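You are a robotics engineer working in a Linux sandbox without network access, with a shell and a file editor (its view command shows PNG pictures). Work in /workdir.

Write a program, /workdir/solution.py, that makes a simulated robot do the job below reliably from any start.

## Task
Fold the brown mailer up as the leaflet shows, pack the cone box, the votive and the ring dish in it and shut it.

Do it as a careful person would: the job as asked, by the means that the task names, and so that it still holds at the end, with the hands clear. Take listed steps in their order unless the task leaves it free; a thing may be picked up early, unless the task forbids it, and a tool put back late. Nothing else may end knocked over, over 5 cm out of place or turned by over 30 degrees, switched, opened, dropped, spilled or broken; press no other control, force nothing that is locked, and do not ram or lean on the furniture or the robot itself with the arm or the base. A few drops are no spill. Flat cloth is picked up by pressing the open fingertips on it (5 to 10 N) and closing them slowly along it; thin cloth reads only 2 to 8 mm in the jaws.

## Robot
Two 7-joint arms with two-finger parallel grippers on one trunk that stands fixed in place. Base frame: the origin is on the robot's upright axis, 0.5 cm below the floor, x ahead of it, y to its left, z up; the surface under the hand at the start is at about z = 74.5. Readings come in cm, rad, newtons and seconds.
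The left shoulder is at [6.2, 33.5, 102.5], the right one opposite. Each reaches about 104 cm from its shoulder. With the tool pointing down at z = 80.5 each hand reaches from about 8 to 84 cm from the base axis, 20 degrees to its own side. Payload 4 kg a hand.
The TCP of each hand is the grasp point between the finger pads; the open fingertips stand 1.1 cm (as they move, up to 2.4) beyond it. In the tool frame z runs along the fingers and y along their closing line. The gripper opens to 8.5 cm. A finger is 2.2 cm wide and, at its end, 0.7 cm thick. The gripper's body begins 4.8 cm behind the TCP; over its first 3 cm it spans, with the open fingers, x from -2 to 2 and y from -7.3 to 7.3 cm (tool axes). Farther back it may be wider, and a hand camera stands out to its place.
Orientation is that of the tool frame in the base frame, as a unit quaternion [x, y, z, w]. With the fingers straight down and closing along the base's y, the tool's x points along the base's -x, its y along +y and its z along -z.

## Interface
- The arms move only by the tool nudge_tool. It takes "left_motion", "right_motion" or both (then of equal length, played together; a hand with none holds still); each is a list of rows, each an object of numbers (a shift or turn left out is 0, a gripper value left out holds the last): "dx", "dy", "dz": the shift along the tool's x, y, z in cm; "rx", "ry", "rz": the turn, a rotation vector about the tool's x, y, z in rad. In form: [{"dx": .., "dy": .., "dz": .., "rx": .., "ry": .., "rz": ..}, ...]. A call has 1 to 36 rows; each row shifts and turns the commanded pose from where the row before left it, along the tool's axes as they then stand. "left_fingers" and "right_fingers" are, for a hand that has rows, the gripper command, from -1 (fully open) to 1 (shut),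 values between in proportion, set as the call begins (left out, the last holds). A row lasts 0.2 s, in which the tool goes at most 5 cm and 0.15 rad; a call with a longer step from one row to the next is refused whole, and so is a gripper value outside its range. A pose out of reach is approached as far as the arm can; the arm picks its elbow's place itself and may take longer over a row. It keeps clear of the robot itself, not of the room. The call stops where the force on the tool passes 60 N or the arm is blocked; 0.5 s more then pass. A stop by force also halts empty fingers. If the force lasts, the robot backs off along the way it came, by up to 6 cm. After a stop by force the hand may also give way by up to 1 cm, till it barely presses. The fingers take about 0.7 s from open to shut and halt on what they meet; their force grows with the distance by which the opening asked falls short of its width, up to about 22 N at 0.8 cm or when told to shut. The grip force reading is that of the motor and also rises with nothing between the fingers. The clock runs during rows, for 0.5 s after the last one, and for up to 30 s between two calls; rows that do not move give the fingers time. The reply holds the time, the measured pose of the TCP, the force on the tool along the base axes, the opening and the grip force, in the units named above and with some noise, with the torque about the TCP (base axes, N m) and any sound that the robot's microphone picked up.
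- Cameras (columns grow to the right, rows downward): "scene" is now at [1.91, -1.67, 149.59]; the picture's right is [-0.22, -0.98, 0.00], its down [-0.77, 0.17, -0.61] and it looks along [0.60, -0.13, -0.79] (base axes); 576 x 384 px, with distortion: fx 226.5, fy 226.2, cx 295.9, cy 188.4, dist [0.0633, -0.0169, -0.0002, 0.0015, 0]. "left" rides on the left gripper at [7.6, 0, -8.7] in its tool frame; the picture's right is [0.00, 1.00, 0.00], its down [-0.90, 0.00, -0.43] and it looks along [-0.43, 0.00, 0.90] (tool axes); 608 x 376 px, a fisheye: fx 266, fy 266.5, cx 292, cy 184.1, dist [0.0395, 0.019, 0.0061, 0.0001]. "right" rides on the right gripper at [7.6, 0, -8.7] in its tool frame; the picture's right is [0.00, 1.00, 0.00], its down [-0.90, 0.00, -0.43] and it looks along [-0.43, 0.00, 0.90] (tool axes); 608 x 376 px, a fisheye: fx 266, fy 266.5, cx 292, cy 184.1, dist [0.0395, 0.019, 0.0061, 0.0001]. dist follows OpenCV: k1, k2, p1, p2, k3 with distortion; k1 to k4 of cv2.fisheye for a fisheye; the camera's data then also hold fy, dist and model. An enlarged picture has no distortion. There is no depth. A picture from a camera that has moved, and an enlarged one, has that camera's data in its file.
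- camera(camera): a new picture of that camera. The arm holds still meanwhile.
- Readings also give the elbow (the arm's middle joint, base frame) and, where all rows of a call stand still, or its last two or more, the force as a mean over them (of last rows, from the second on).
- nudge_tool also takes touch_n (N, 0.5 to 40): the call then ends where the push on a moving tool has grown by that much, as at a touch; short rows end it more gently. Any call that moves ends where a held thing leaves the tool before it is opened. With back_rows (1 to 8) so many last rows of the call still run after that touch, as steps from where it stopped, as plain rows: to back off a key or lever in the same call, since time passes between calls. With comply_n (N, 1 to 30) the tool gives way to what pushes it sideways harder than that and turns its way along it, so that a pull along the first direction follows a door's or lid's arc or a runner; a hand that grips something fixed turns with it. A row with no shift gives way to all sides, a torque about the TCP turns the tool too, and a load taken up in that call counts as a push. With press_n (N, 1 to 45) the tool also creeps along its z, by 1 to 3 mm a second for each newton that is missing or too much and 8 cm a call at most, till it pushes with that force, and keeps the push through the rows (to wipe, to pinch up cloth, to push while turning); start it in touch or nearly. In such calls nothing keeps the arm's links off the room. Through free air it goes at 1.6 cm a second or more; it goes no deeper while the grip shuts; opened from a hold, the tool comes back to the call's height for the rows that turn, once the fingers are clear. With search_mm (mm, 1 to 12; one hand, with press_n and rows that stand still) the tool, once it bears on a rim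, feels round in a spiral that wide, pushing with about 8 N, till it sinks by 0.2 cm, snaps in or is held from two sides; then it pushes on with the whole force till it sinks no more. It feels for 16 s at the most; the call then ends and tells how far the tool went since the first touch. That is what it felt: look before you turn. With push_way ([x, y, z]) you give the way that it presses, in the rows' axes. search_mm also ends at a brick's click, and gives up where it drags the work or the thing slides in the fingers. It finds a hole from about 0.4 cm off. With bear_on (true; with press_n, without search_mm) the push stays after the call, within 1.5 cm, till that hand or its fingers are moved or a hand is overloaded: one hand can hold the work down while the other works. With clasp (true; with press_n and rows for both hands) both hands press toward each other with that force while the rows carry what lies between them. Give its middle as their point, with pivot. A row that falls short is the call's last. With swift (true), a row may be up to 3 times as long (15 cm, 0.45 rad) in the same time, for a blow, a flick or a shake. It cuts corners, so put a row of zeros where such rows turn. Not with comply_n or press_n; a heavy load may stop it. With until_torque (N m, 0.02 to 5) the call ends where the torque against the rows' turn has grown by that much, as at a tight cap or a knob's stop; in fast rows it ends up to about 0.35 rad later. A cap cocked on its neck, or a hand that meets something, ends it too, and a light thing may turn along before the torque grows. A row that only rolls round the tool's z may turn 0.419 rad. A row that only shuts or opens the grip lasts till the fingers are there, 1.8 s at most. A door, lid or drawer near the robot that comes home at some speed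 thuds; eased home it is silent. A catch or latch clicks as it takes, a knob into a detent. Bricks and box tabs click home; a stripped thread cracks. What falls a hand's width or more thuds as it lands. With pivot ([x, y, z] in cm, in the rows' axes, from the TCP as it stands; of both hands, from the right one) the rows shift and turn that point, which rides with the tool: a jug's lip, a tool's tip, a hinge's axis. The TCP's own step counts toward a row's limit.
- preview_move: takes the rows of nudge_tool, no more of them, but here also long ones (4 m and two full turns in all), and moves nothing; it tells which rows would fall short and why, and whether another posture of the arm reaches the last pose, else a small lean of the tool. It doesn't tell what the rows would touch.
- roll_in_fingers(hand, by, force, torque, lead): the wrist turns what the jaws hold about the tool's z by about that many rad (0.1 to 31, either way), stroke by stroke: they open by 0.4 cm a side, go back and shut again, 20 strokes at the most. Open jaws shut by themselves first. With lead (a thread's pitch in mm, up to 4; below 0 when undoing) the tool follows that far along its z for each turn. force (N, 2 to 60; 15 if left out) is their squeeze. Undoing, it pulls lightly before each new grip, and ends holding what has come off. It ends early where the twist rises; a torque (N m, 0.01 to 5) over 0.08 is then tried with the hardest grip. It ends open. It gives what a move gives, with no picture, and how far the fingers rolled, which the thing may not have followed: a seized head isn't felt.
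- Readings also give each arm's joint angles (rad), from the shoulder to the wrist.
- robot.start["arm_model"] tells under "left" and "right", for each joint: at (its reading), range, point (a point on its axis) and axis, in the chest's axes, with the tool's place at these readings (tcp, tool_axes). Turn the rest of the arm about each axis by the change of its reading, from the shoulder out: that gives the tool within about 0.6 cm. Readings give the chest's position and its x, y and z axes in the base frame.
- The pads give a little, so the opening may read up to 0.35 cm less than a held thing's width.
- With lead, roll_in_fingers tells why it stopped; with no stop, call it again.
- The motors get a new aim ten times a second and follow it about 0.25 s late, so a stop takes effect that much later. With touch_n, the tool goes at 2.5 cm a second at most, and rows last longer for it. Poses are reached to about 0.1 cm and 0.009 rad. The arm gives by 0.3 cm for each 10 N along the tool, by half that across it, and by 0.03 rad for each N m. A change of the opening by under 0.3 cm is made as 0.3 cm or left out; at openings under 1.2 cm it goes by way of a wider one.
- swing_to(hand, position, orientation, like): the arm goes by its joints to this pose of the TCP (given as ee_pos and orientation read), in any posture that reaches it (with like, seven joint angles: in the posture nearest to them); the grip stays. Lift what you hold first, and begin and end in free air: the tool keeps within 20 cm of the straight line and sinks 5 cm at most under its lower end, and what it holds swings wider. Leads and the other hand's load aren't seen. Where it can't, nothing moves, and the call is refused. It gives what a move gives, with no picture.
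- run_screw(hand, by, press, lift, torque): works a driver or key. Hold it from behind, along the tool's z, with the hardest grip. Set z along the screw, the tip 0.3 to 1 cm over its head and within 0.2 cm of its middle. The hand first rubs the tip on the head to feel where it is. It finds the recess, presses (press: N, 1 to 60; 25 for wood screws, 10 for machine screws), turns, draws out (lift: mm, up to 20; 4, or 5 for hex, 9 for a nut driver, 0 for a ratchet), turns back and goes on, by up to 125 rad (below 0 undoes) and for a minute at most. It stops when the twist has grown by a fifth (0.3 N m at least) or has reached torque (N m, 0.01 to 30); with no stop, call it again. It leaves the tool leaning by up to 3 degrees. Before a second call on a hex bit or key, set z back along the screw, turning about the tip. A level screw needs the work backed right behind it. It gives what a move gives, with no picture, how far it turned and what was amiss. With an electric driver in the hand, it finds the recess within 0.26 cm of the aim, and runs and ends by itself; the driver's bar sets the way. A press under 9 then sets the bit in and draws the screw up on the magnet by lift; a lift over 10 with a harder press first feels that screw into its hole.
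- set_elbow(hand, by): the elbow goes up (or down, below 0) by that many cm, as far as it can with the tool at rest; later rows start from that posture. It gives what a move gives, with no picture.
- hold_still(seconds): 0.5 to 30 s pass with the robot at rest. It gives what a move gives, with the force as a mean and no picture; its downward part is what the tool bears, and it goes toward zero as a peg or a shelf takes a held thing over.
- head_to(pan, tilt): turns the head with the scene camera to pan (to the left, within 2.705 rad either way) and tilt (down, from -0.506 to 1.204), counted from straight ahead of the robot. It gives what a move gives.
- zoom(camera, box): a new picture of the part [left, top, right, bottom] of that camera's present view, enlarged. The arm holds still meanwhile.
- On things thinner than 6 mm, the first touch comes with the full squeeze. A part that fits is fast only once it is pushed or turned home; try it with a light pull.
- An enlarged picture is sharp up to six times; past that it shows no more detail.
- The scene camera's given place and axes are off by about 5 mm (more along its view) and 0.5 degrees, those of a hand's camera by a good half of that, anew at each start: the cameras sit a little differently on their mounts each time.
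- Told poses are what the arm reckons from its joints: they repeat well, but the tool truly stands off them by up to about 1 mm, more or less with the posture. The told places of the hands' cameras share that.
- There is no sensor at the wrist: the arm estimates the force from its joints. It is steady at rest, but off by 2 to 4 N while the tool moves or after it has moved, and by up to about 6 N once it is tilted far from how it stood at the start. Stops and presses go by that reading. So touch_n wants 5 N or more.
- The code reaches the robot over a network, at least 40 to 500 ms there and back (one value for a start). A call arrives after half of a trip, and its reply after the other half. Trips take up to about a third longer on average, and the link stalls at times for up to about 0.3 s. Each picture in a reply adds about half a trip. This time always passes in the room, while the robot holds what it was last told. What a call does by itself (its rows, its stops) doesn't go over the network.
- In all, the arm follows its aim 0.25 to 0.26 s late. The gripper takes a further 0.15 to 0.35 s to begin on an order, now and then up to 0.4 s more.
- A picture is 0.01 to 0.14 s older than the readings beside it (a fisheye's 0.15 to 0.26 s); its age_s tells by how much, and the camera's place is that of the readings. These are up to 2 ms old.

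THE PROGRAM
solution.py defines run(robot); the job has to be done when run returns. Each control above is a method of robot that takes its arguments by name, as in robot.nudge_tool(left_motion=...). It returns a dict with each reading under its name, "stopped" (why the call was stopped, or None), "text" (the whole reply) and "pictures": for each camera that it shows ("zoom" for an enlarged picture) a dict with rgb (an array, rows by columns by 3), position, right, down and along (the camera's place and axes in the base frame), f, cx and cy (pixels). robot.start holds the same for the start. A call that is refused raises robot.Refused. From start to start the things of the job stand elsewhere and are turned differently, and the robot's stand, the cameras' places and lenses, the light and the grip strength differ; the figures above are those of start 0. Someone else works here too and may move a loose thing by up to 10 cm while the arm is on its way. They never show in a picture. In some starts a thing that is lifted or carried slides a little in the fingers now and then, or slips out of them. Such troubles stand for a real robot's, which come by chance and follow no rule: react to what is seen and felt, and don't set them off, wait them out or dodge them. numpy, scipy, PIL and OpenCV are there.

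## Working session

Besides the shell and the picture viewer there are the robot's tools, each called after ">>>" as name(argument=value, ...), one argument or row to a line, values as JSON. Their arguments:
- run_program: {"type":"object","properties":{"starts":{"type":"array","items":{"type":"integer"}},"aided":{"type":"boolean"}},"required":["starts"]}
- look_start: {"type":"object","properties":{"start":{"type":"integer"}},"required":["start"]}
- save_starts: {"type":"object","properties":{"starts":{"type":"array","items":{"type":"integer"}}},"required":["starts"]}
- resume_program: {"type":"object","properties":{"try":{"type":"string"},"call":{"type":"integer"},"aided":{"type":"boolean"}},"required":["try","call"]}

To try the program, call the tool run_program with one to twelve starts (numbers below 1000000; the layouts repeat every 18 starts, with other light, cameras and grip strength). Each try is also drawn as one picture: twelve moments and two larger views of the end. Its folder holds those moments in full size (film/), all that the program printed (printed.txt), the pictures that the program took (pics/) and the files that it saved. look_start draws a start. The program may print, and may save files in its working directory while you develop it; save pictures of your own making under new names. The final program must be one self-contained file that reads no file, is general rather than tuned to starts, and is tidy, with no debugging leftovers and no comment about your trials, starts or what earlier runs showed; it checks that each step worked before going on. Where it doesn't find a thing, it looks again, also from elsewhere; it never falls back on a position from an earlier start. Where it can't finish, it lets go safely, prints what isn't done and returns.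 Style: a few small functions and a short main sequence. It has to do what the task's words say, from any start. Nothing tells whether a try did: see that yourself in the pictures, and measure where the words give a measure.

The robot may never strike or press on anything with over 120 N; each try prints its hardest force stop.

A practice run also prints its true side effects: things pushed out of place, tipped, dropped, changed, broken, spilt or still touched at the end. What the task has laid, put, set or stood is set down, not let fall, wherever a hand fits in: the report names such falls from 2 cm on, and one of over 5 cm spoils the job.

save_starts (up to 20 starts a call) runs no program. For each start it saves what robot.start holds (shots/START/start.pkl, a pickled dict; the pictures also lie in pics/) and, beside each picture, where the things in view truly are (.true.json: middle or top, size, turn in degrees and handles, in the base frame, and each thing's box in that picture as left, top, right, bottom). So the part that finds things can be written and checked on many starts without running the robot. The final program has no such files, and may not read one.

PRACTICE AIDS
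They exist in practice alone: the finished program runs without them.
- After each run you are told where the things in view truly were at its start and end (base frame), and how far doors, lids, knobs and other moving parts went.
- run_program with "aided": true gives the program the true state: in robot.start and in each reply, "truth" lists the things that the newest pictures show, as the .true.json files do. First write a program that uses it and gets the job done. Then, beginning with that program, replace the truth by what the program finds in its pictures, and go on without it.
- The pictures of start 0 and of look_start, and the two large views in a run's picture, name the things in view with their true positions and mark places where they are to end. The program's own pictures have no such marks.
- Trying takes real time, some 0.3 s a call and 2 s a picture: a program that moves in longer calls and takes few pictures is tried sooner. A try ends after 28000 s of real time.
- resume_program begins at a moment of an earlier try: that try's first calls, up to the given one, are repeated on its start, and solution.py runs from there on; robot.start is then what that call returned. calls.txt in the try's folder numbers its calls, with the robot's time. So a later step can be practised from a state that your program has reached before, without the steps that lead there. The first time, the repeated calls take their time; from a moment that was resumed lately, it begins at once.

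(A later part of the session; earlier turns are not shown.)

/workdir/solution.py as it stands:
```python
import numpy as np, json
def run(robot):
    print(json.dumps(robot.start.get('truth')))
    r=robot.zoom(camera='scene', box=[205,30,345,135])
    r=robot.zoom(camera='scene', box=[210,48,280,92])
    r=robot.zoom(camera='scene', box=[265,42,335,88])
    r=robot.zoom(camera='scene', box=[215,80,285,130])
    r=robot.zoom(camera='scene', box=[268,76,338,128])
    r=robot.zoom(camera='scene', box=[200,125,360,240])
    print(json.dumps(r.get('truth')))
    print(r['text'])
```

>>> run_program(
  starts=[4],
  aided=true,
)

```text
start 4: the program ran to its end; ended at 2 s after 6 calls; force stops 0; side effects: none; picture: runs/002_start4/film.png
truly, at the start (base frame, cm): brown mailer middle [45.5, -16.1, 74.0], turned -107.0 degrees; cone box middle [51.3, -48.5, 74.9], turned -43.0 degrees; brown mailer inside top [45.9, -16.2, 74.2], turned -107.0 degrees; votive middle [70.4, -2.8, 75.0], turned -164.0 degrees; ring dish middle [64.6, -42.7, 74.8], turned 109.0 degrees; brown mailer left front ear middle [40.4, -2.0, 74.0], turned to -0.0 degrees (shut 90.0, open 0.0); drain pin middle [49.3, 11.2, 76.7], turned -101.0 degrees; brown mailer left outer wall middle [49.3, -4.0, 74.0], turned to 0.0 degrees (shut 90.0, open 0.0); brown mailer left wall top middle [50.3, -0.8, 74.0], turned to 0.0 degrees (shut 90.0, open 0.0); brown mailer front wall middle [36.8, -13.4, 74.0], turned to 0.0 degrees (shut 90.0, open 0.0); brown mailer left inner wall middle [51.3, 2.4, 74.0], turned to 0.0 degrees (shut 90.0, open 0.0); drain pin middle [54.0, 10.3, 76.7], turned -101.0 degrees; pin block middle [54.0, 10.3, 75.0], turned -101.0 degrees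; planter core middle [45.6, 19.6, 76.1], turned 79.0 degrees; drain pin middle [58.7, 9.4, 76.7], turned -101.0 degrees; brown mailer left back ear middle [57.8, -7.3, 74.0], turned to 0.0 degrees (shut 90.0, open 0.0)
truly, at the end (base frame, cm): brown mailer middle [45.5, -16.1, 74.0], turned -107.0 degrees; cone box middle [51.3, -48.5, 74.9], turned -43.0 degrees; brown mailer inside top [45.9, -16.2, 74.2], turned -107.0 degrees; votive middle [70.4, -2.8, 75.0], turned -164.0 degrees; ring dish middle [64.6, -42.7, 74.8], turned 109.0 degrees; brown mailer left front ear middle [40.4, -2.0, 74.0], turned to -0.0 degrees (shut 90.0, open 0.0); drain pin middle [49.3, 11.2, 76.7], turned -101.0 degrees; brown mailer left outer wall middle [49.3, -4.0, 74.0], turned to 0.0 degrees (shut 90.0, open 0.0); brown mailer left wall top middle [50.3, -0.8, 74.0], turned to 0.0 degrees (shut 90.0, open 0.0); brown mailer front wall middle [36.8, -13.4, 74.0], turned to 0.0 degrees (shut 90.0, open 0.0); brown mailer left inner wall middle [51.3, 2.4, 74.0], turned to 0.0 degrees (shut 90.0, open 0.0); drain pin middle [54.0, 10.3, 76.7], turned -101.0 degrees; pin block middle [54.0, 10.3, 75.0], turned -101.0 degrees; planter core middle [45.6, 19.6, 76.1], turned 79.0 degrees; drain pin middle [58.7, 9.4, 76.7], turned -101.0 degrees; brown mailer left back ear middle [57.8, -7.3, 74.0], turned to 0.0 degrees (shut 90.0, open 0.0)
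truly, parts that move: brown mailer left front ear turns from 90 (shut) to 0 (open) degrees: -0 at the start, -0 to -0 on the way, -0 at the end; brown mailer left outer wall turns from 90 (shut) to 0 (open) degrees: 0 at the start, 0 to 0 on the way, 0 at the end; brown mailer left wall top turns from 90 (shut) to 0 (open) degrees: 0 at the start, 0 to 0 on the way, 0 at the end; brown mailer front wall turns from 90 (shut) to 0 (open) degrees: 0 at the start, 0 to 0 on the way, 0 at the end; brown mailer left inner wall turns from 90 (shut) to 0 (open) degrees: 0 at the start, 0 to 0 on the way, 0 at the end; brown mailer left back ear turns from 90 (shut) to 0 (open) degrees: 0 at the start, 0 to 0 on the way, 0 at the end
entre": [45.5, -16.1, 74.0], "size": [19.1, 12.3, 0.3], "yaw": -107.0, "tilt": 0, "foot_top_z": [73.9, 74.2]}, {"name": "cone box", "centre": [51.3, -48.5, 74.9], "size": [7.0, 4.0, 2.0], "yaw": -43.0, "tilt": 0, "foot_top_z": [73.9, 75.9]}, {"name": "brown mailer inside", "top": [45.9, -16.2, 74.2], "size": [14.7, 9.6], "yaw": -107.0}, {"name": "votive", "centre": [70.4, -2.8, 75.0], "size": [5.4, 5.4, 2.2], "yaw": -164.0, "tilt": 0, "foot_top_z": [73.9, 76.1]}, {"name": "ring dish", "centre": [64.6, -42.7, 74.8], "size": [6.2, 5.4, 1.8], "yaw": 109.0, "tilt": 0, "foot_top_z": [73.9, 75.7]}, {"name": "brown mailer left front ear", "centre": [40.4, -2.0, 74.0], "handles": [[41.5, 0.0, 74.0]], "moves": "turns", "axis": [0.95, -0.3, 0.0], "pivot": [39.4, -4.5, 74.0], "now": -0.0, "shut_open": [90.0, 0.0]}, {"name": "drain pin", "centre": [49.3, 11.2, 76.7], "size": [1.0, 1.0, 4.0], "yaw": -101.0, "tilt": 0, "foot_top_z": [74.7, 78.7]}, {"name": "brown mailer left outer wall", "centre": [49.3, -4.0, 74.0], "moves": "turns", "axis": [0.95, -0.3, 0.0],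 "pivot": [48.4, -6.9, 74.0], "now": 0.0, "shut_open": [90.0, 0.0]}, {"name": "brown mailer left wall top", "centre": [50.3, -0.8, 74.0], "moves": "turns", "axis": [0.95, -0.3, 0.0], "pivot": [50.2, -1.1, 74.0], "now": 0.0, "shut_open": [90.0, 0.0]}, {"name": "brown mailer front wall", "centre": [36.8, -13.4, 74.0], "moves": "turns", "axis": [0.3, 0.95, 0.0], "pivot": [39.7, -14.3, 74.0], "now": 0.0, "shut_open": [90.0, 0.0]}, {"name": "brown mailer left inner wall", "centre": [51.3, 2.4, 74.0], "handles": [[52.0, 4.5, 74.0]], "moves": "turns", "axis": [0.95, -0.3, 0.0], "pivot": [50.4, -0.5, 74.0], "now": 0.0, "shut_open": [90.0, 0.0]}, {"name": "drain pin", "centre": [54.0, 10.3, 76.7], "size": [1.0, 1.0, 4.0], "yaw": -101.0, "tilt": 0, "foot_top_z": [74.7, 78.7]}, {"name": "pin block", "centre": [54.0, 10.3, 75.0], "size": [4.0, 14.0, 2.2], "yaw": -101.0, "tilt": 0, "foot_top_z": [73.9, 76.1]}, {"name": "planter core", "centre": [45.6, 19.6, 76.1], "size": [3.6, 3.6, 4.4], "yaw": 79.0, "tilt": 0, "foot_top_z": [73.9, 78.3]}, {"name": "drain pin", "centre": [58.7, 9.4, 76.7], "size": [1.0, 1.0, 4.0], "yaw": -101.0, "tilt": 0, "foot_top_z": [74.7, 78.7]}, {"name": "brown mailer left back ear", "centre": [57.8, -7.3, 74.0], "handles": [[58.0, -5.1, 74.0]], "moves": "turns", "axis": [0.95, -0.3, 0.0], "pivot": [57.1, -10.0, 74.0], "now": 0.0, "shut_open": [90.0, 0.0]}]
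3.34 times; it has an f, cx and cy of its own
```

```bash
cd /workdir && ls -R runs/002_start4 | head -60; python3 -c "
from PIL import Image
import glob
fs=sorted(glob.glob('runs/002_start4/pics/*zoom*.png'))
ims=[Image.open(f) for f in fs]
print([i.size for i in ims])
W=Image.new('RGB',(1200,900))
for k,i in enumerate(ims[1:5]): W.paste(i,(600*(k%2),450*(k//2)))
W.save('tmp/a.png')
"
```

```text
runs/002_start4:
calls.txt
film
film.png
pics
printed.txt
solution.py

runs/002_start4/film:
00_0s.png
01_0s.png
02_0s.png
03_0s.png
04_0s.png
05_0s.png
06_2s.png
07_2s.png
08_2s.png
09_2s.png
10_2s.png
11_2s.png

runs/002_start4/pics:
000_left.json
000_left.png
000_right.json
000_right.png
000_scene.json
000_scene.png
001_zoom.json
001_zoom.png
002_zoom.json
002_zoom.png
003_zoom.json
003_zoom.png
004_zoom.json
004_zoom.png
005_zoom.json
005_zoom.png
006_zoom.json
006_zoom.png
[(576, 384), (576, 384), (576, 384), (576, 384), (576, 384), (576, 384)]
```

View /workdir/tmp/a.png

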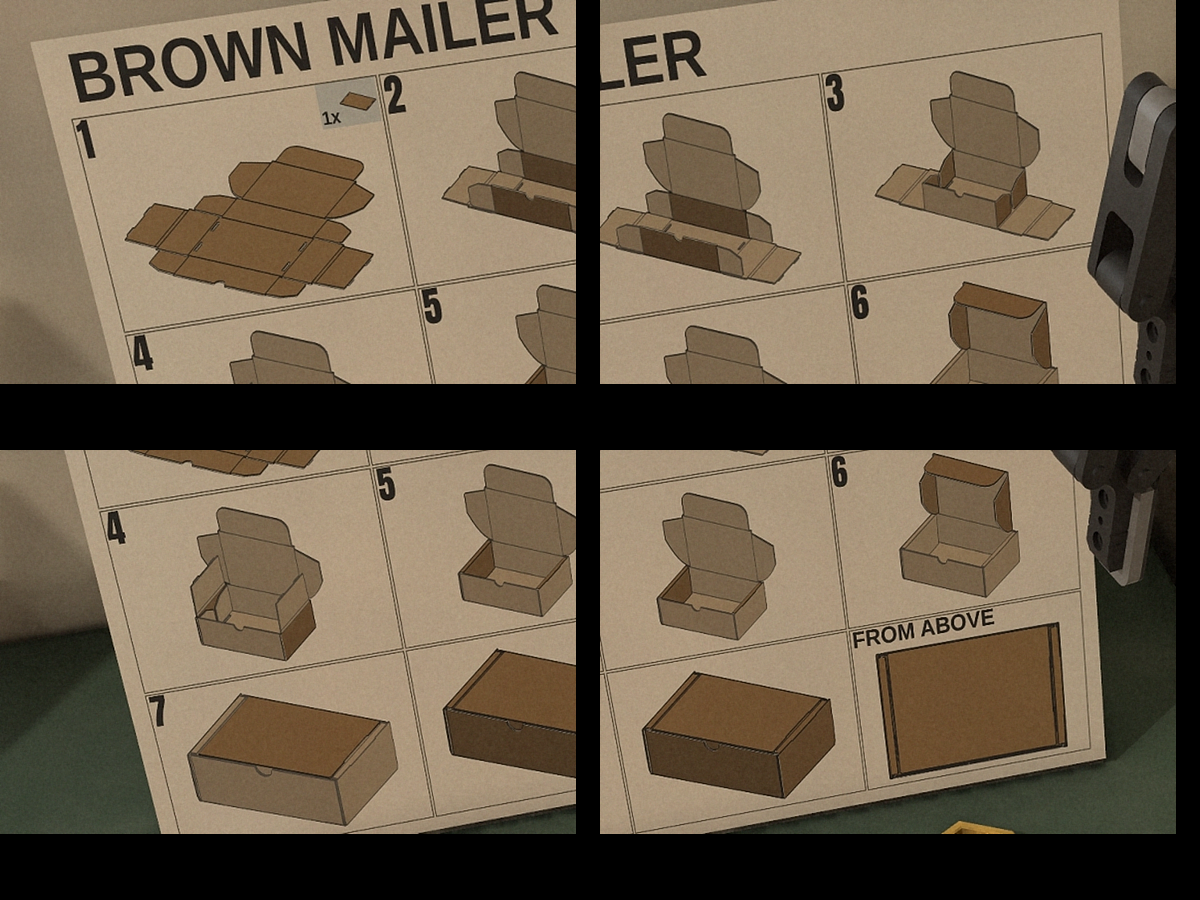

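View /workdir/runs/002_start4/pics/006_zoom.png

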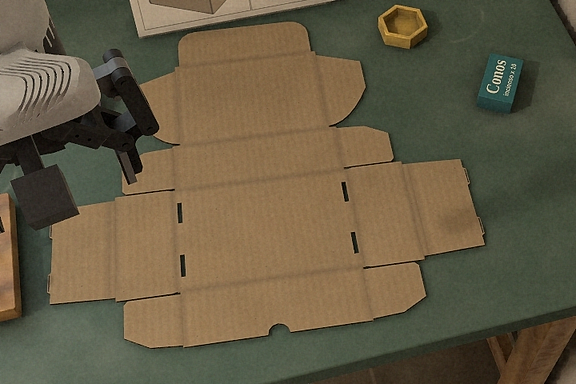

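View /workdir/runs/002_start4/film.png

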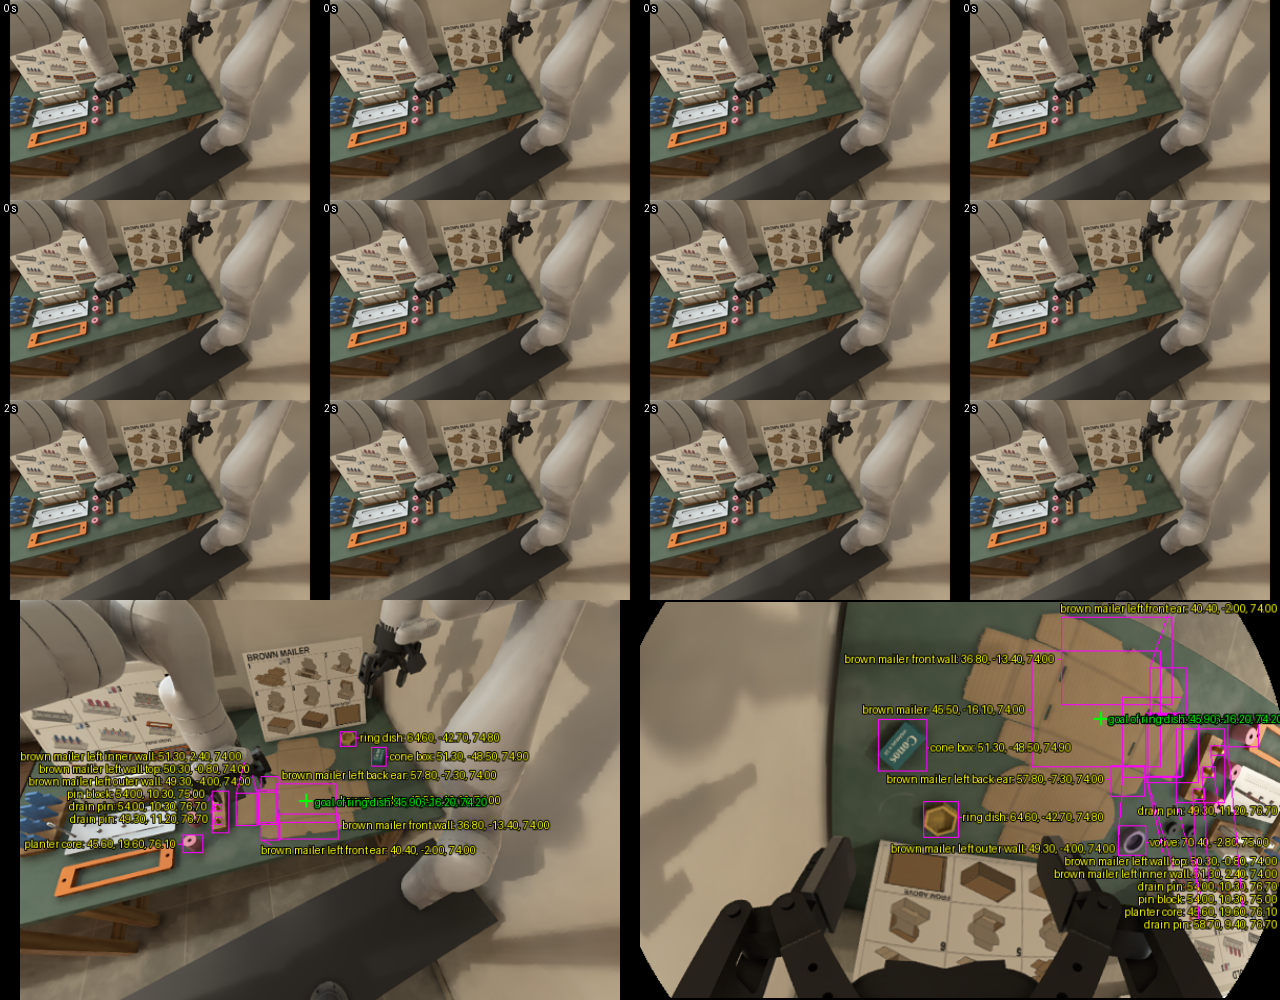

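```bash
cd /workdir && python3 -c "
import json,pickle,numpy as np,collections
acc=collections.defaultdict(lambda: collections.defaultdict(list))
for i in range(18):
    T={}
    for c in ('scene','left','right'):
        for t in json.load(open(f'shots/{i}/pics/000_{c}.true.json'))['things']:
            T[t['name']]=t
    m=T['brown mailer']; c=np.array(m['centre']); a=np.radians(m['yaw']+90)
    if 'brown mailer left inner wall' in T:
        v=np.array(T['brown mailer left inner wall']['handles'][0])-c; a=np.arctan2(v[1],v[0])-np.pi/2
    R=np.array([[np.cos(a),-np.sin(a),0],[np.sin(a),np.cos(a),0],[0,0,1]])
    for n,t in T.items():
        if n.startswith('brown mailer '):
            for k in ('centre','pivot','top'):
                if k in t: acc[n][k].append(R.T@(np.array(t[k])-c))
            if 'handles' in t: acc[n]['h'].append(R.T@(np.array(t['handles'][0])-c))
            if 'axis' in t: acc[n]['axis'].append(R.T@np.array(t['axis'])); acc[n]['so'].append(t['shut_open'])
for n,d in sorted(acc.items()):
    print(n[13:],{k:np.round(np.mean(v,0),2).tolist() for k,v in d.items()},len(list(d.values())[0]))
"
```

```text
back wall {'centre': [9.22, 0.01, 0.0], 'pivot': [6.15, 0.01, 0.0], 'axis': [-0.0, -1.0, 0.0], 'so': [90.0, 0.0]} 6
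front wall {'centre': [-9.15, 0.02, 0.0], 'pivot': [-6.14, 0.01, 0.0], 'axis': [-0.0, 1.0, 0.0], 'so': [90.0, 0.0]} 10
inside {'top': [0.41, -0.01, 0.15]} 18
left back ear {'centre': [9.08, 12.01, 0.0], 'pivot': [9.28, 9.26, 0.0], 'h': [8.65, 14.22, 0.0], 'axis': [1.0, 0.0, 0.0], 'so': [90.0, 0.0]} 9
left front ear {'centre': [-9.07, 11.99, 0.0], 'pivot': [-9.29, 9.25, 0.0], 'h': [-8.66, 14.19, 0.0], 'axis': [1.0, -0.0, 0.0], 'so': [90.0, 0.0]} 13
left inner wall {'centre': [-0.0, 19.38, 0.0], 'pivot': [0.02, 16.36, 0.0], 'h': [0.0, 21.59, 0.0], 'axis': [1.0, 0.0, 0.0], 'so': [90.0, 0.0]} 15
left lid wing {'centre': [18.35, 10.81, 0.0], 'pivot': [18.09, 8.5, 0.0], 'h': [19.65, 12.9, 0.0], 'axis': [1.0, 0.0, 0.0], 'so': [90.0, 0.0]} 2
left outer wall {'centre': [0.01, 12.66, 0.0], 'pivot': [-0.01, 9.58, 0.0], 'axis': [1.0, 0.0, 0.0], 'so': [90.0, 0.0]} 17
left wall top {'centre': [-0.0, 16.05, 0.0], 'pivot': [0.01, 15.69, 0.0], 'axis': [1.0, 0.0, 0.0], 'so': [90.0, 0.0]} 16
lid {'centre': [18.24, -0.07, 0.0], 'pivot': [12.26, -0.01, 0.0], 'axis': [-0.0, -1.0, 0.0], 'so': [90.0, 0.0]} 1
right back ear {'centre': [9.07, -12.0, 0.0], 'pivot': [9.29, -9.24, 0.0], 'h': [8.69, -14.18, 0.0], 'axis': [-1.0, -0.0, 0.0], 'so': [90.0, 0.0]} 9
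right front ear {'centre': [-9.08, -11.99, 0.0], 'pivot': [-9.27, -9.23, 0.0], 'h': [-8.66, -14.19, 0.0], 'axis': [-1.0, 0.0, 0.0], 'so': [90.0, 0.0]} 10
right inner wall {'centre': [-0.02, -19.36, 0.0], 'pivot': [-0.02, -16.36, 0.0], 'h': [-0.01, -21.59, 0.0], 'axis': [-1.0, -0.0, 0.0], 'so': [90.0, 0.0]} 15
right lid wing {'centre': [18.36, -10.73, 0.0], 'pivot': [18.07, -8.48, 0.0], 'h': [19.66, -12.87, 0.0], 'axis': [-1.0, -0.0, 0.0], 'so': [90.0, 0.0]} 8
right outer wall {'centre': [-0.01, -12.64, 0.0], 'pivot': [0.01, -9.59, 0.0], 'axis': [-1.0, 0.0, 0.0], 'so': [90.0, 0.0]} 13
right wall top {'centre': [0.01, -16.04, 0.0], 'pivot': [0.0, -15.68, 0.0], 'axis': [-1.0, 0.0, 0.0], 'so': [90.0, 0.0]} 13
tuck flap {'centre': [26.94, -0.05, 0.0], 'pivot': [24.16, -0.04, 0.0], 'h': [28.86, -0.08, 0.0], 'axis': [-0.0, -1.0, 0.0], 'so': [90.0, 0.0]} 1
```

```bash
mkdir -p /workdir/dev && cd /workdir
cat > dev/lib0.py <<'E'
import json, time
import numpy as np
from scipy.spatial.transform import Rotation as Rot
np.set_printoptions(precision=2, suppress=True, linewidth=200)
HANDS = ("left", "right")
def unit(v):
    v = np.asarray(v, float); return v / np.linalg.norm(v)
def rot(axis, deg):
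    return Rot.from_rotvec(unit(axis) * np.radians(deg)).as_matrix()
X, Y, Z = np.eye(3)
DOWN = np.diag([-1.0, 1.0, -1.0])
LOG = open('log.txt', 'w')
def log(*a):
    print(*a, file=LOG, flush=True)

class Rig:
    def __init__(s, robot):
        s.robot = robot; s.r = robot.start; s.T = {}
        s.note(s.r)
        s.O = np.zeros(3); s.M = np.eye(3)
    def note(s, r):
        s.r = r if 'left_ee_pos' in r else s.r
        s.now = {t['name']: t for t in r.get('truth') or []}
        s.T.update(s.now)
        return r
    def frame_from_truth(s):
        m = s.T['brown mailer']; c = np.array(m['centre']); a = m['yaw'] + 90
        s.O = np.array([c[0], c[1], m['foot_top_z'][0]]); s.M = rot(Z, a)
    def pose(s, h):
        return s.M.T @ (np.array(s.r[h + '_ee_pos']) - s.O), s.M.T @ Rot.from_quat(s.r[h + '_orientation']).as_matrix()
    def force(s, h):
        return s.M.T @ np.array(s.r[h + '_contact_force'])
    def angles(s):
        return {''.join(w[0] for w in n[13:].split()): t['now'] for n, t in sorted(s.now.items()) if 'now' in t}
E
cat > dev/e1.py <<'E'
def run(robot):
    g = Rig(robot); g.frame_from_truth()
    t=time.time()
    r = g.note(robot.nudge_tool(left_motion=[dict(dy=-4.5,dx=-1)]*5, left_fingers=1))
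    log(time.time()-t, list(r.keys()), list(r['pictures'].keys())); log(r['text'][:1500])
    log(g.angles())
    t=time.time()
    r=robot.preview_move(left_motion=[dict(dy=-22)]); log(time.time()-t, {k:v for k,v in r.items() if k!='truth'})
    r=robot.preview_move(left_motion=[dict(dz=10)]); log(time.time()-t, r['text'][:600])
    r=g.note(robot.camera(camera='left')); log(time.time()-t, list(r.keys()), g.angles())
    r=g.note(robot.zoom(camera='left',box=[140,30,460,230]))
    r = g.note(robot.nudge_tool(left_motion=[dict(dz=4.4,dx=0.5)]*6))
    log(g.pose('left')[0], g.force('left'), g.angles())
    r = g.note(robot.nudge_tool(left_motion=[dict(dz=0.1)]*20,touch_n=5))
    log(g.pose('left')[0], g.force('left'), r['stopped']); log(r['text'][:1500])
    for k in range(3):
        r = g.note(robot.nudge_tool(left_motion=[dict(dz=0.0)]*2))
        log('zero',g.pose('left')[0], g.force('left'), r['stopped'])
    for k in range(3):
        r = g.note(robot.nudge_tool(left_motion=[dict(dz=0.1)]))
        log('0.1',g.pose('left')[0], g.force('left'), r['stopped'])
    for k in range(2):
        r = g.note(robot.nudge_tool(right_motion=[dict(dz=1)]))
        log('other',g.pose('left')[0], g.force('left'), r['stopped'])
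    r = g.note(robot.nudge_tool(left_motion=[dict(dz=0.0)]*5,press_n=10,bear_on=True))
    log('bear',g.pose('left')[0], g.force('left'), r['stopped'], r['time_s'])
    for k in range(2):
        r = g.note(robot.nudge_tool(right_motion=[dict(dz=1)]))
        log('other',g.pose('left')[0], g.force('left'), r['stopped'], r['time_s'])
    r=g.note(robot.zoom(camera='scene',box=[240,130,380,240]))
    log(time.time()-t)
E
cat dev/lib0.py dev/e1.py > solution.py
```

```text
(no output)
```

>>> run_program(
  starts=[0],
  aided=true,
)

```text
start 0: the program ran to its end; ended at 22 s after 19 calls; force stops 0; side effects: mailer is still touched; picture: runs/003_start0/film.png
truly, at the start (base frame, cm): brown mailer middle [46.7, -16.1, 74.7], turned -86.0 degrees; cone box middle [60.7, -36.4, 75.5], turned -120.0 degrees; brown mailer inside top [47.1, -16.1, 74.8], turned -86.0 degrees; votive middle [53.0, 10.9, 75.6], turned -176.0 degrees; ring dish middle [70.8, -34.3, 75.4], turned 152.0 degrees; drain pin middle [47.6, 18.8, 77.3], turned -89.0 degrees; drain pin middle [42.8, 18.7, 77.3], turned -89.0 degrees; brown mailer left inner wall middle [45.2, 3.2, 74.7], turned to 0.0 degrees (shut 90.0, open 0.0); drain pin middle [52.4, 18.9, 77.3], turned -89.0 degrees; brown mailer left wall top middle [45.5, -0.1, 74.7], turned to 0.0 degrees (shut 90.0, open 0.0); pin block middle [47.6, 18.8, 75.6], turned -89.0 degrees; brown mailer left outer wall middle [45.7, -3.5, 74.7], turned to 0.0 degrees (shut 90.0, open 0.0); brown mailer left back ear middle [54.8, -3.5, 74.7], turned to 0.0 degrees (shut 90.0, open 0.0); brown mailer left front ear middle [36.7, -4.8, 74.7], turned to -0.0 degrees (shut 90.0, open 0.0); brown mailer right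 inner wall middle [48.1, -35.4, 74.7], turned to 0.0 degrees (shut 90.0, open 0.0); planter core middle [45.4, 26.2, 76.7], turned 91.0 degrees
truly, at the end (base frame, cm): brown mailer middle [46.7, -16.1, 74.7], turned -86.0 degrees; cone box middle [60.7, -36.4, 75.5], turned -120.0 degrees; brown mailer inside top [47.1, -16.1, 74.8], turned -86.0 degrees; votive middle [53.0, 10.9, 75.6], turned -176.0 degrees; ring dish middle [70.8, -34.3, 75.4], turned 152.0 degrees; brown mailer back wall middle [55.9, -15.4, 74.7], turned to 0.0 degrees (shut 90.0, open 0.0); brown mailer front wall middle [37.5, -16.8, 74.7], turned to 0.0 degrees (shut 90.0, open 0.0); brown mailer left outer wall middle [45.7, -3.5, 74.7], turned to 0.0 degrees (shut 90.0, open 0.0); brown mailer right outer wall middle [47.6, -28.7, 74.7], turned to 0.0 degrees (shut 90.0, open 0.0); brown mailer left back ear middle [54.8, -3.5, 74.7], turned to 0.0 degrees (shut 90.0, open 0.0); brown mailer left front ear middle [36.7, -4.9, 74.7], turned to 0.0 degrees (shut 90.0, open 0.0); brown mailer right back ear middle [56.6, -27.4, 74.7], turned to 0.0 degrees (shut 90.0, open 0.0); brown mailer left wall top middle [45.5, -0.1, 74.7], turned to -0.0 degrees (shut 90.0, open 0.0); brown mailer right front ear middle [38.5, -28.8, 74.7], turned to 0.0 degrees (shut 90.0, open 0.0); brown mailer right wall top middle [47.9, -32.1, 74.7], turned to -0.0 degrees (shut 90.0, open 0.0); brown mailer lid middle [64.9, -14.8, 74.7], turned to -0.0 degrees (shut 90.0, open 0.0)
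truly, parts that move: brown mailer left inner wall turns from 90 (shut) to 0 (open) degrees: 0 at the start, 0 to 0 on the way, 0 at the end; brown mailer left wall top turns from 90 (shut) to 0 (open) degrees: 0 at the start, 0 to 0 on the way, -0 at the end; brown mailer left outer wall turns from 90 (shut) to 0 (open) degrees: 0 at the start, 0 to 0 on the way, 0 at the end; brown mailer left back ear turns from 90 (shut) to 0 (open) degrees: 0 at the start, 0 to 0 on the way, 0 at the end; brown mailer left front ear turns from 90 (shut) to 0 (open) degrees: -0 at the start, -0 to -0 on the way, 0 at the end; brown mailer right inner wall turns from 90 (shut) to 0 (open) degrees: 0 at the start, 0 to 0 on the way, 0 at the end; brown mailer back wall turns from 90 (shut) to 0 (open) degrees: -0 at the start, -0 to -0 on the way, 0 at the end; brown mailer front wall turns from 90 (shut) to 0 (open) degrees: 0 at the start, 0 to 0 on the way, 0 at the end
```

```bash
cd /workdir && d=$(ls -d runs/* | tail -1); ls $d $d/pics; cut -c1-900 $d/log.txt | grep -v -e '^right_' -e '^chest' -e '^head'; head -5 $d/calls.txt | cut -c1-200
```

```text
runs/003_start0:
calls.txt
film
film.png
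log.txt
pics
printed.txt
solution.py

runs/003_start0/pics:
000_left.json
000_left.png
000_right.json
000_right.png
000_scene.json
000_scene.png
004_left.json
004_left.png
005_zoom.json
005_zoom.png
022_zoom.json
022_zoom.png
1.1491916179656982 ['stopped', 'text', 'time_s', 'left_ee_pos', 'left_orientation', 'left_contact_force', 'left_torque', 'left_gripper_width', 'left_grasp_force', 'left_joint angles', 'left_elbow', 'right_ee_pos', 'right_orientation', 'right_contact_force', 'right_torque', 'right_gripper_width', 'right_grasp_force', 'right_joint angles', 'right_elbow', "left joints allow a turn about the tool's z of", 'chest position', 'chest axes', 'head pan, tilt', 'truth', 'pictures'] []
time_s: 2.5
left_ee_pos: [50.4, -15.38, 104.81]
left_orientation: [-0.001, 1.0, -0.003, 0.0]
left_contact_force: [0.6, 1.2, -0.6]
left_torque: [-0.14, 0.03, 0.03]
left_gripper_width: 0.0
left_grasp_force: 17.4
left_joint angles: [0.82, 1.091, -0.283, 0.035, 0.274, 2.012, 2.306]
left_elbow: [31.8, 6.1, 122.01]
left joints allow a turn about the tool's z of: [0.698, -5.236]
{'bw': -0.0, 'fw': 0.0, 'lbe': 0.0, 'lfe': -0.0, 'low': 0.0, 'lwt': 0.0, 'l': -0.0, 'rbe': 0.0, 'riw': 0.0, 'row': 0.0, 'rwt': 0.0}
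0.18285131454467773 {'stopped': None, 'text': 'left hand would fall short: row 1 (row 1: joint 4, 6 at its end (1 is at the shoulder); short by 22.0 cm and 0.0 rad; no clear posture reaches the last pose from here)', 'left hand would fall short': 'row 1 (row 1: joint 4, 6 at its end (1 is at the shoulder); short by 22.0 cm and 0.0 rad; no clear posture reaches the last pose from here)', 'pictures': {}}
0.32422304153442383 every row is in reach
1.3128509521484375 ['stopped', 'text', 'taken', 'truth', 'pictures'] {'bw': -0.0, 'fw': 0.0, 'lbe': 0.0, 'lfe': -0.0, 'low': 0.0, 'lwt': 0.0, 'l': -0.0, 'rbe': 0.0, 'riw': 0.0, 'row': 0.0, 'rwt': 0.0}
[0.68 0.68 3.9 ] [ 0.23  0.48 -0.2 ] {'bw': -0.0, 'fw': 0.0, 'lbe': 0.0, 'lfe': -0.0, 'low': 0.0, 'lwt': 0.0, 'l': -0.0, 'rbe': 0.0, 'rfe': -0.0, 'row': 0.0, 'rwt': 0.0}
[0.73 0.65 2.72] [-0.07  1.81  1.4 ] stopped in row 14 (left hand): the force on the tool changed by as much as was asked; the commanded pose now lies on the row's line, as far along as the tool got
time_s: 9.6
left_ee_pos: [47.38, -15.4, 77.22]
left_orientation: [-0.002, 1.0, -0.002, -0.001]
left_contact_force: [-0.2, 1.8, 1.4]
left_torque: [-0.22, 0.05, 0.0]
left_gripper_width: 0.0
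left_grasp_force: 11.9
left_joint angles: [0.742, 1.065, -0.279, 1.038, 0.276, 1.07, 2.122]
left_elbow: [33.39, 8.6, 123.11]
left joints allow a turn about the tool's z of: [1.222, -5.76]
stopped in row 14 (left hand): the force on the tool changed by as much as was asked; the commanded pose now lies on the row's line, as far along as the tool got
zero [0.74 0.65 2.72] [0.04 2.   0.8 ] None
zero [0.74 0.64 2.72] [-0.07  1.81  0.8 ] None
zero [0.74 0.64 2.72] [0.04 2.   0.6 ] None
0.1 [0.74 0.64 2.72] [-0.25  2.22  2.6 ] None
0.1 [0.74 0.64 2.71] [-0.61  2.75  4.5 ] None
0.1 [0.74 0.64 2.71] [-0.98  3.18  6.2 ] None
other [0.74 0.64 2.71] [-1.07  3.28  6.  ] None
other [0.74 0.64 2.71] [-1.15  3.59  6.1 ] None
bear [0.74 0.64 2.7 ] [-1.95  5.15 10.8 ] None 19.2
other [0.74 0.64 2.7 ] [-1.84  5.24 10.4 ] None 20.1
other [0.74 0.63 2.7 ] [-1.94  5.25 10.5 ] None 21.2
20.097067832946777
1 2.5 s nudge_tool
2 2.7 s preview_move
3 2.9 s preview_move
4 3.1 s camera
5 3.4 s zoom
```

```bash
cd /workdir && cat > dev/m.py <<'E'
#!/usr/bin/env python3
"""montage: m.py [run] [first:last] [cols] [scale]"""
import sys,glob,os
from PIL import Image,ImageDraw
a=sys.argv[1:]+['']*4
runs=sorted(glob.glob('/workdir/runs/*'),key=lambda s:int(os.path.basename(s).split('_')[0]))
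d=runs[-1] if a[0] in ('','-') else [r for r in runs if int(os.path.basename(r).split('_')[0])==int(a[0])][0]
fs=[f for f in sorted(glob.glob(d+'/pics/*.png')) if not os.path.basename(f).startswith('000_')]
if a[1] not in ('','-'):
    if ':' in a[1]: fs=eval('fs[%s]'%a[1])
    else: fs=[fs[int(k)] for k in a[1].split(',')]
cols=int(a[2] or min(3,len(fs))); sc=float(a[3] or 1)
w,h=int(592*sc),int(384*sc)
W=Image.new('RGB',(w*cols,h*((len(fs)+cols-1)//cols)))
for k,f in enumerate(fs):
    im=Image.open(f).convert('RGB'); im=im.resize((int(im.width*sc),int(im.height*sc)),Image.LANCZOS)
    ImageDraw.Draw(im).text((3,3),os.path.basename(f)[:-4],fill=(255,255,0)); W.paste(im,(w*(k%cols),h*(k//cols)))
W.save('/workdir/tmp/a.png'); print(d,len(fs))
E
chmod +x dev/m.py; dev/m.py
```

```text
/workdir/runs/003_start0 3
```

View /workdir/tmp/a.png

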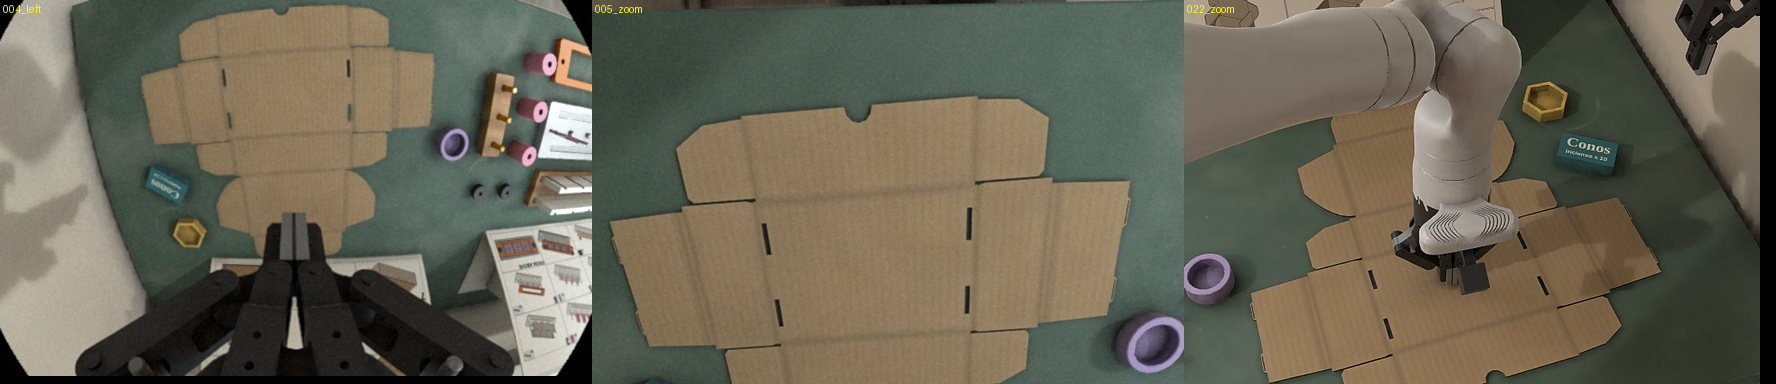

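```bash
cd /workdir
cat >> dev/lib0.py <<'E'
    def sync(s, *hands):
        if not hasattr(s, 'cmd'): s.cmd = {}
        for h in hands or HANDS: s.cmd[h] = s.pose(h)
    def go(s, left=None, right=None, step=4.0, turn=0.14, lf=None, rf=None, **opt):
        paths = {h: (p if isinstance(p, list) else [p]) for h, p in (("left", left), ("right", right)) if p is not None}
        for h, f in (("left", lf), ("right", rf)):
            if f is not None:
                opt[h + '_fingers'] = float(np.clip(1 - f / 4.25, -1, 1))
                paths.setdefault(h, [s.cmd[h]])
        n = max(len(p) for p in paths.values())
        seq = {h: [s.cmd[h]] for h in paths}
        for k in range(n):
            d = {}
            for h, p in paths.items():
                (p0, R0), (p1, R1) = seq[h][-1], p[min(k, len(p) - 1)]
                d[h] = (p0, R0, p1 - p0, Rot.from_matrix(R0.T @ R1).as_rotvec())
            m = max(1, max(int(np.ceil(max(np.linalg.norm(v[2]) / step, np.linalg.norm(v[3]) / turn))) for v in d.values()))
            for h, (p0, R0, dp, dr) in d.items():
                seq[h] += [(p0 + dp * i / m, R0 @ Rot.from_rotvec(dr * i / m).as_matrix()) for i in range(1, m + 1)]
        total = len(next(iter(seq.values()))) - 1
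        for a in range(0, total, 36):
            b = min(total, a + 36); arg = dict(opt)
            for h, q in seq.items():
                arg[h + '_motion'] = [dict(zip(('dx', 'dy', 'dz', 'rx', 'ry', 'rz'), map(float, np.r_[q[i][1].T @ (q[i + 1][0] - q[i][0]), Rot.from_matrix(q[i][1].T @ q[i + 1][1]).as_rotvec()]))) for i in range(a, b)]
            r = s.note(s.robot.nudge_tool(**arg)); s.n += 1
            for h in seq: s.cmd[h] = seq[h][b]
            extra = [l for l in r['text'].split('\n') if not l.startswith(('time_s', 'left_', 'right_', 'chest', 'head', 'left joints', 'right joints', 'truth'))]
            if extra: log('   !', ' | '.join(extra)[:230])
            if r['stopped']:
                s.sync(*seq); return r['stopped']
    def tip(s, h):
        p, R = s.pose(h); return p + R[:, 2] * reach(s.r[h + '_gripper_width'])
    def show(s, tag='', hands=HANDS):
        m = s.now.get('brown mailer')
        ms = '' if not m else f"M{s.M.T @ (np.array(m['centre']) - s.O)} y{m['yaw']:.0f} t{m['tilt']}"
        log(f"[{s.n}] {tag}", *[f"{h[0]}{s.tip(h)} F{np.round(s.force(h),1)}" for h in hands], ms, ' '.join(f'{k}={v:.0f}' for k, v in s.angles().items() if abs(v) > 0.5))
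    def shot(s, at=(0, 0, 3), half=22, cam='scene'):
        c = s.scene
        d = s.O + s.M @ np.array(at, float) - c['position']; zc = d @ c['along']
        x, y, w = c['cx'] + c['f'] * (d @ c['right']) / zc, c['cy'] + c['f'] * (d @ c['down']) / zc, c['f'] * half / zc
        s.robot.zoom(camera='scene', box=[int(x - w), int(y - w / 1.5), int(x + w), int(y + w / 1.5)]); s.n += 1
    def cam(s, h):
        s.n += 1; return s.robot.camera(camera=h)['pictures'][h]
    n = 0

def reach(width):
    return 2.41 - 5.72 + np.sqrt(5.75 ** 2 - (width / 2 - 0.57) ** 2)
def tool(spin=0, u=0, v=0):
    R = rot(Z, spin) @ DOWN
    a = np.hypot(u, v)
    return rot(np.cross(Z, [u, v, 0]), a) @ R if a else R
def at(p, R, w=0, off=(0, 0)):
    return np.array(p, float) - R @ [off[0], off[1], reach(w)], R
def begin(robot):
    g = Rig(robot); g.frame_from_truth(); g.sync()
    g.scene = robot.start['pictures']['scene'] if 'scene' in robot.start['pictures'] else g.cam('scene')
    return g
E
cat > dev/e2.py <<'E'
def run(robot):
    g = begin(robot)
    RL = tool(-90, u=10, v=30)
    RR = tool(90, u=-5)
    g.go(left=at((2,6,10),RL), right=at((-14,-12,15),RR), lf=0, rf=0)
    g.go(left=at((2,6,1.5),RL), right=at((-13.6,-5,1.0),RR)); g.sync(); g.show()
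    g.go(left=at((2,6,-0.5),RL), step=0.15, touch_n=6); g.show('touchL')
    p,R=g.cmd['left']; g.go(left=(p-[0,0,0.5],R)); g.show('press')
    g.go(right=at((-13.6,-5,-0.5),RR), step=0.1, touch_n=5); g.show('touchR')
    t=g.tip('right'); z=t[2]+0.04
    g.go(right=at((-13.6,-5,z),RR)); g.show()
    for u in (-13.2,-13.0,-12.9,-12.8,-12.7,-12.6):
        g.go(right=at((u,-5,z),RR)); g.show(f'u{u}')
    g.shot()
    for a in (3,6,10,15,20,30,45):
        r=np.radians(a)
        g.go(right=at((-12.6+6*(1-np.cos(r)),-5,z+6*np.sin(r)),RR),step=0.3); g.show(f'a{a}')
    g.shot()
    g.go(right=at((-15,-5,3),RR),step=1); g.show('release')
    g.note(robot.hold_still(seconds=5)); g.show('5s')
    g.note(robot.hold_still(seconds=20)); g.show('25s')
E
cat dev/lib0.py dev/e2.py > solution.py
cat > dev/l <<'E'
#!/bin/bash
d=$(ls -d /workdir/runs/* | sort -t/ -k4 -n | tail -1); [ -n "$1" ] && d=$(ls -d /workdir/runs/$(printf %03d $1)_*)
echo $d; cat $d/log.txt
E
chmod +x dev/l
```

```text
(no output)
```

>>> run_program(
  starts=[0],
  aided=true,
)

```text
start 0: the program ran to its end; ended at 83 s after 27 calls; force stops 0; side effects: mailer is still touched; picture: runs/004_start0/film.png
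truly, at the start (base frame, cm): brown mailer middle [46.7, -16.1, 74.7], turned -86.0 degrees; cone box middle [60.7, -36.4, 75.5], turned -120.0 degrees; brown mailer inside top [47.1, -16.1, 74.8], turned -86.0 degrees; votive middle [53.0, 10.9, 75.6], turned -176.0 degrees; ring dish middle [70.8, -34.3, 75.4], turned 152.0 degrees; drain pin middle [47.6, 18.8, 77.3], turned -89.0 degrees; drain pin middle [42.8, 18.7, 77.3], turned -89.0 degrees; brown mailer left inner wall middle [45.2, 3.2, 74.7], turned to 0.0 degrees (shut 90.0, open 0.0); drain pin middle [52.4, 18.9, 77.3], turned -89.0 degrees; brown mailer left wall top middle [45.5, -0.1, 74.7], turned to 0.0 degrees (shut 90.0, open 0.0); pin block middle [47.6, 18.8, 75.6], turned -89.0 degrees; brown mailer left outer wall middle [45.7, -3.5, 74.7], turned to 0.0 degrees (shut 90.0, open 0.0); brown mailer left back ear middle [54.8, -3.5, 74.7], turned to 0.0 degrees (shut 90.0, open 0.0); brown mailer left front ear middle [36.7, -4.8, 74.7], turned to -0.0 degrees (shut 90.0, open 0.0); brown mailer right inner wall middle [48.1, -35.4, 74.7], turned to 0.0 degrees (shut 90.0, open 0.0); planter core middle [45.4, 26.2, 76.7], turned 91.0 degrees
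truly, at the end (base frame, cm): brown mailer middle [46.7, -16.1, 74.7], turned -86.0 degrees; cone box middle [60.7, -36.4, 75.5], turned -120.0 degrees; brown mailer inside top [47.1, -16.1, 74.8], turned -86.0 degrees; votive middle [53.0, 10.9, 75.6], turned -176.0 degrees; ring dish middle [70.8, -34.3, 75.4], turned 152.0 degrees; brown mailer left outer wall middle [45.7, -3.5, 74.7], turned to 0.0 degrees (shut 90.0, open 0.0); brown mailer left back ear middle [54.8, -3.5, 74.7], turned to 0.0 degrees (shut 90.0, open 0.0); brown mailer left wall top middle [45.5, -0.1, 74.7], turned to -0.0 degrees (shut 90.0, open 0.0); brown mailer front wall middle [37.6, -16.8, 74.7], turned to -0.0 degrees (shut 90.0, open 0.0); brown mailer right front ear middle [38.6, -28.8, 74.7], turned to 0.0 degrees (shut 90.0, open 0.0); brown mailer left inner wall middle [45.2, 3.2, 74.7], turned to 0.0 degrees (shut 90.0, open 0.0); brown mailer back wall middle [55.9, -15.4, 74.7], turned to -0.0 degrees (shut 90.0, open 0.0); brown mailer left front ear middle [36.7, -4.9, 74.7], turned to 0.0 degrees (shut 90.0, open 0.0); brown mailer left lid wing middle [64.2, -4.0, 74.7], turned to 0.0 degrees (shut 90.0, open 0.0); brown mailer right outer wall middle [47.7, -28.7, 74.7], turned to -0.0 degrees (shut 90.0, open 0.0); brown mailer lid middle [64.9, -14.7, 74.7], turned to 0.0 degrees (shut 90.0, open 0.0)
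truly, parts that move: brown mailer left inner wall turns from 90 (shut) to 0 (open) degrees: 0 at the start, 0 to 0 on the way, 0 at the end; brown mailer left wall top turns from 90 (shut) to 0 (open) degrees: 0 at the start, 0 to 0 on the way, -0 at the end; brown mailer left outer wall turns from 90 (shut) to 0 (open) degrees: 0 at the start, 0 to 0 on the way, 0 at the end; brown mailer left back ear turns from 90 (shut) to 0 (open) degrees: 0 at the start, 0 to 0 on the way, 0 at the end; brown mailer left front ear turns from 90 (shut) to 0 (open) degrees: -0 at the start, -0 to -0 on the way, 0 at the end; brown mailer right inner wall turns from 90 (shut) to 0 (open) degrees: 0 at the start, 0 to 0 on the way, 0 at the end; brown mailer back wall turns from 90 (shut) to 0 (open) degrees: -0 at the start, -0 to -0 on the way, -0 at the end; brown mailer right front ear turns from 90 (shut) to 0 (open) degrees: -0 at the start, -0 to -0 on the way, 0 at the end
```

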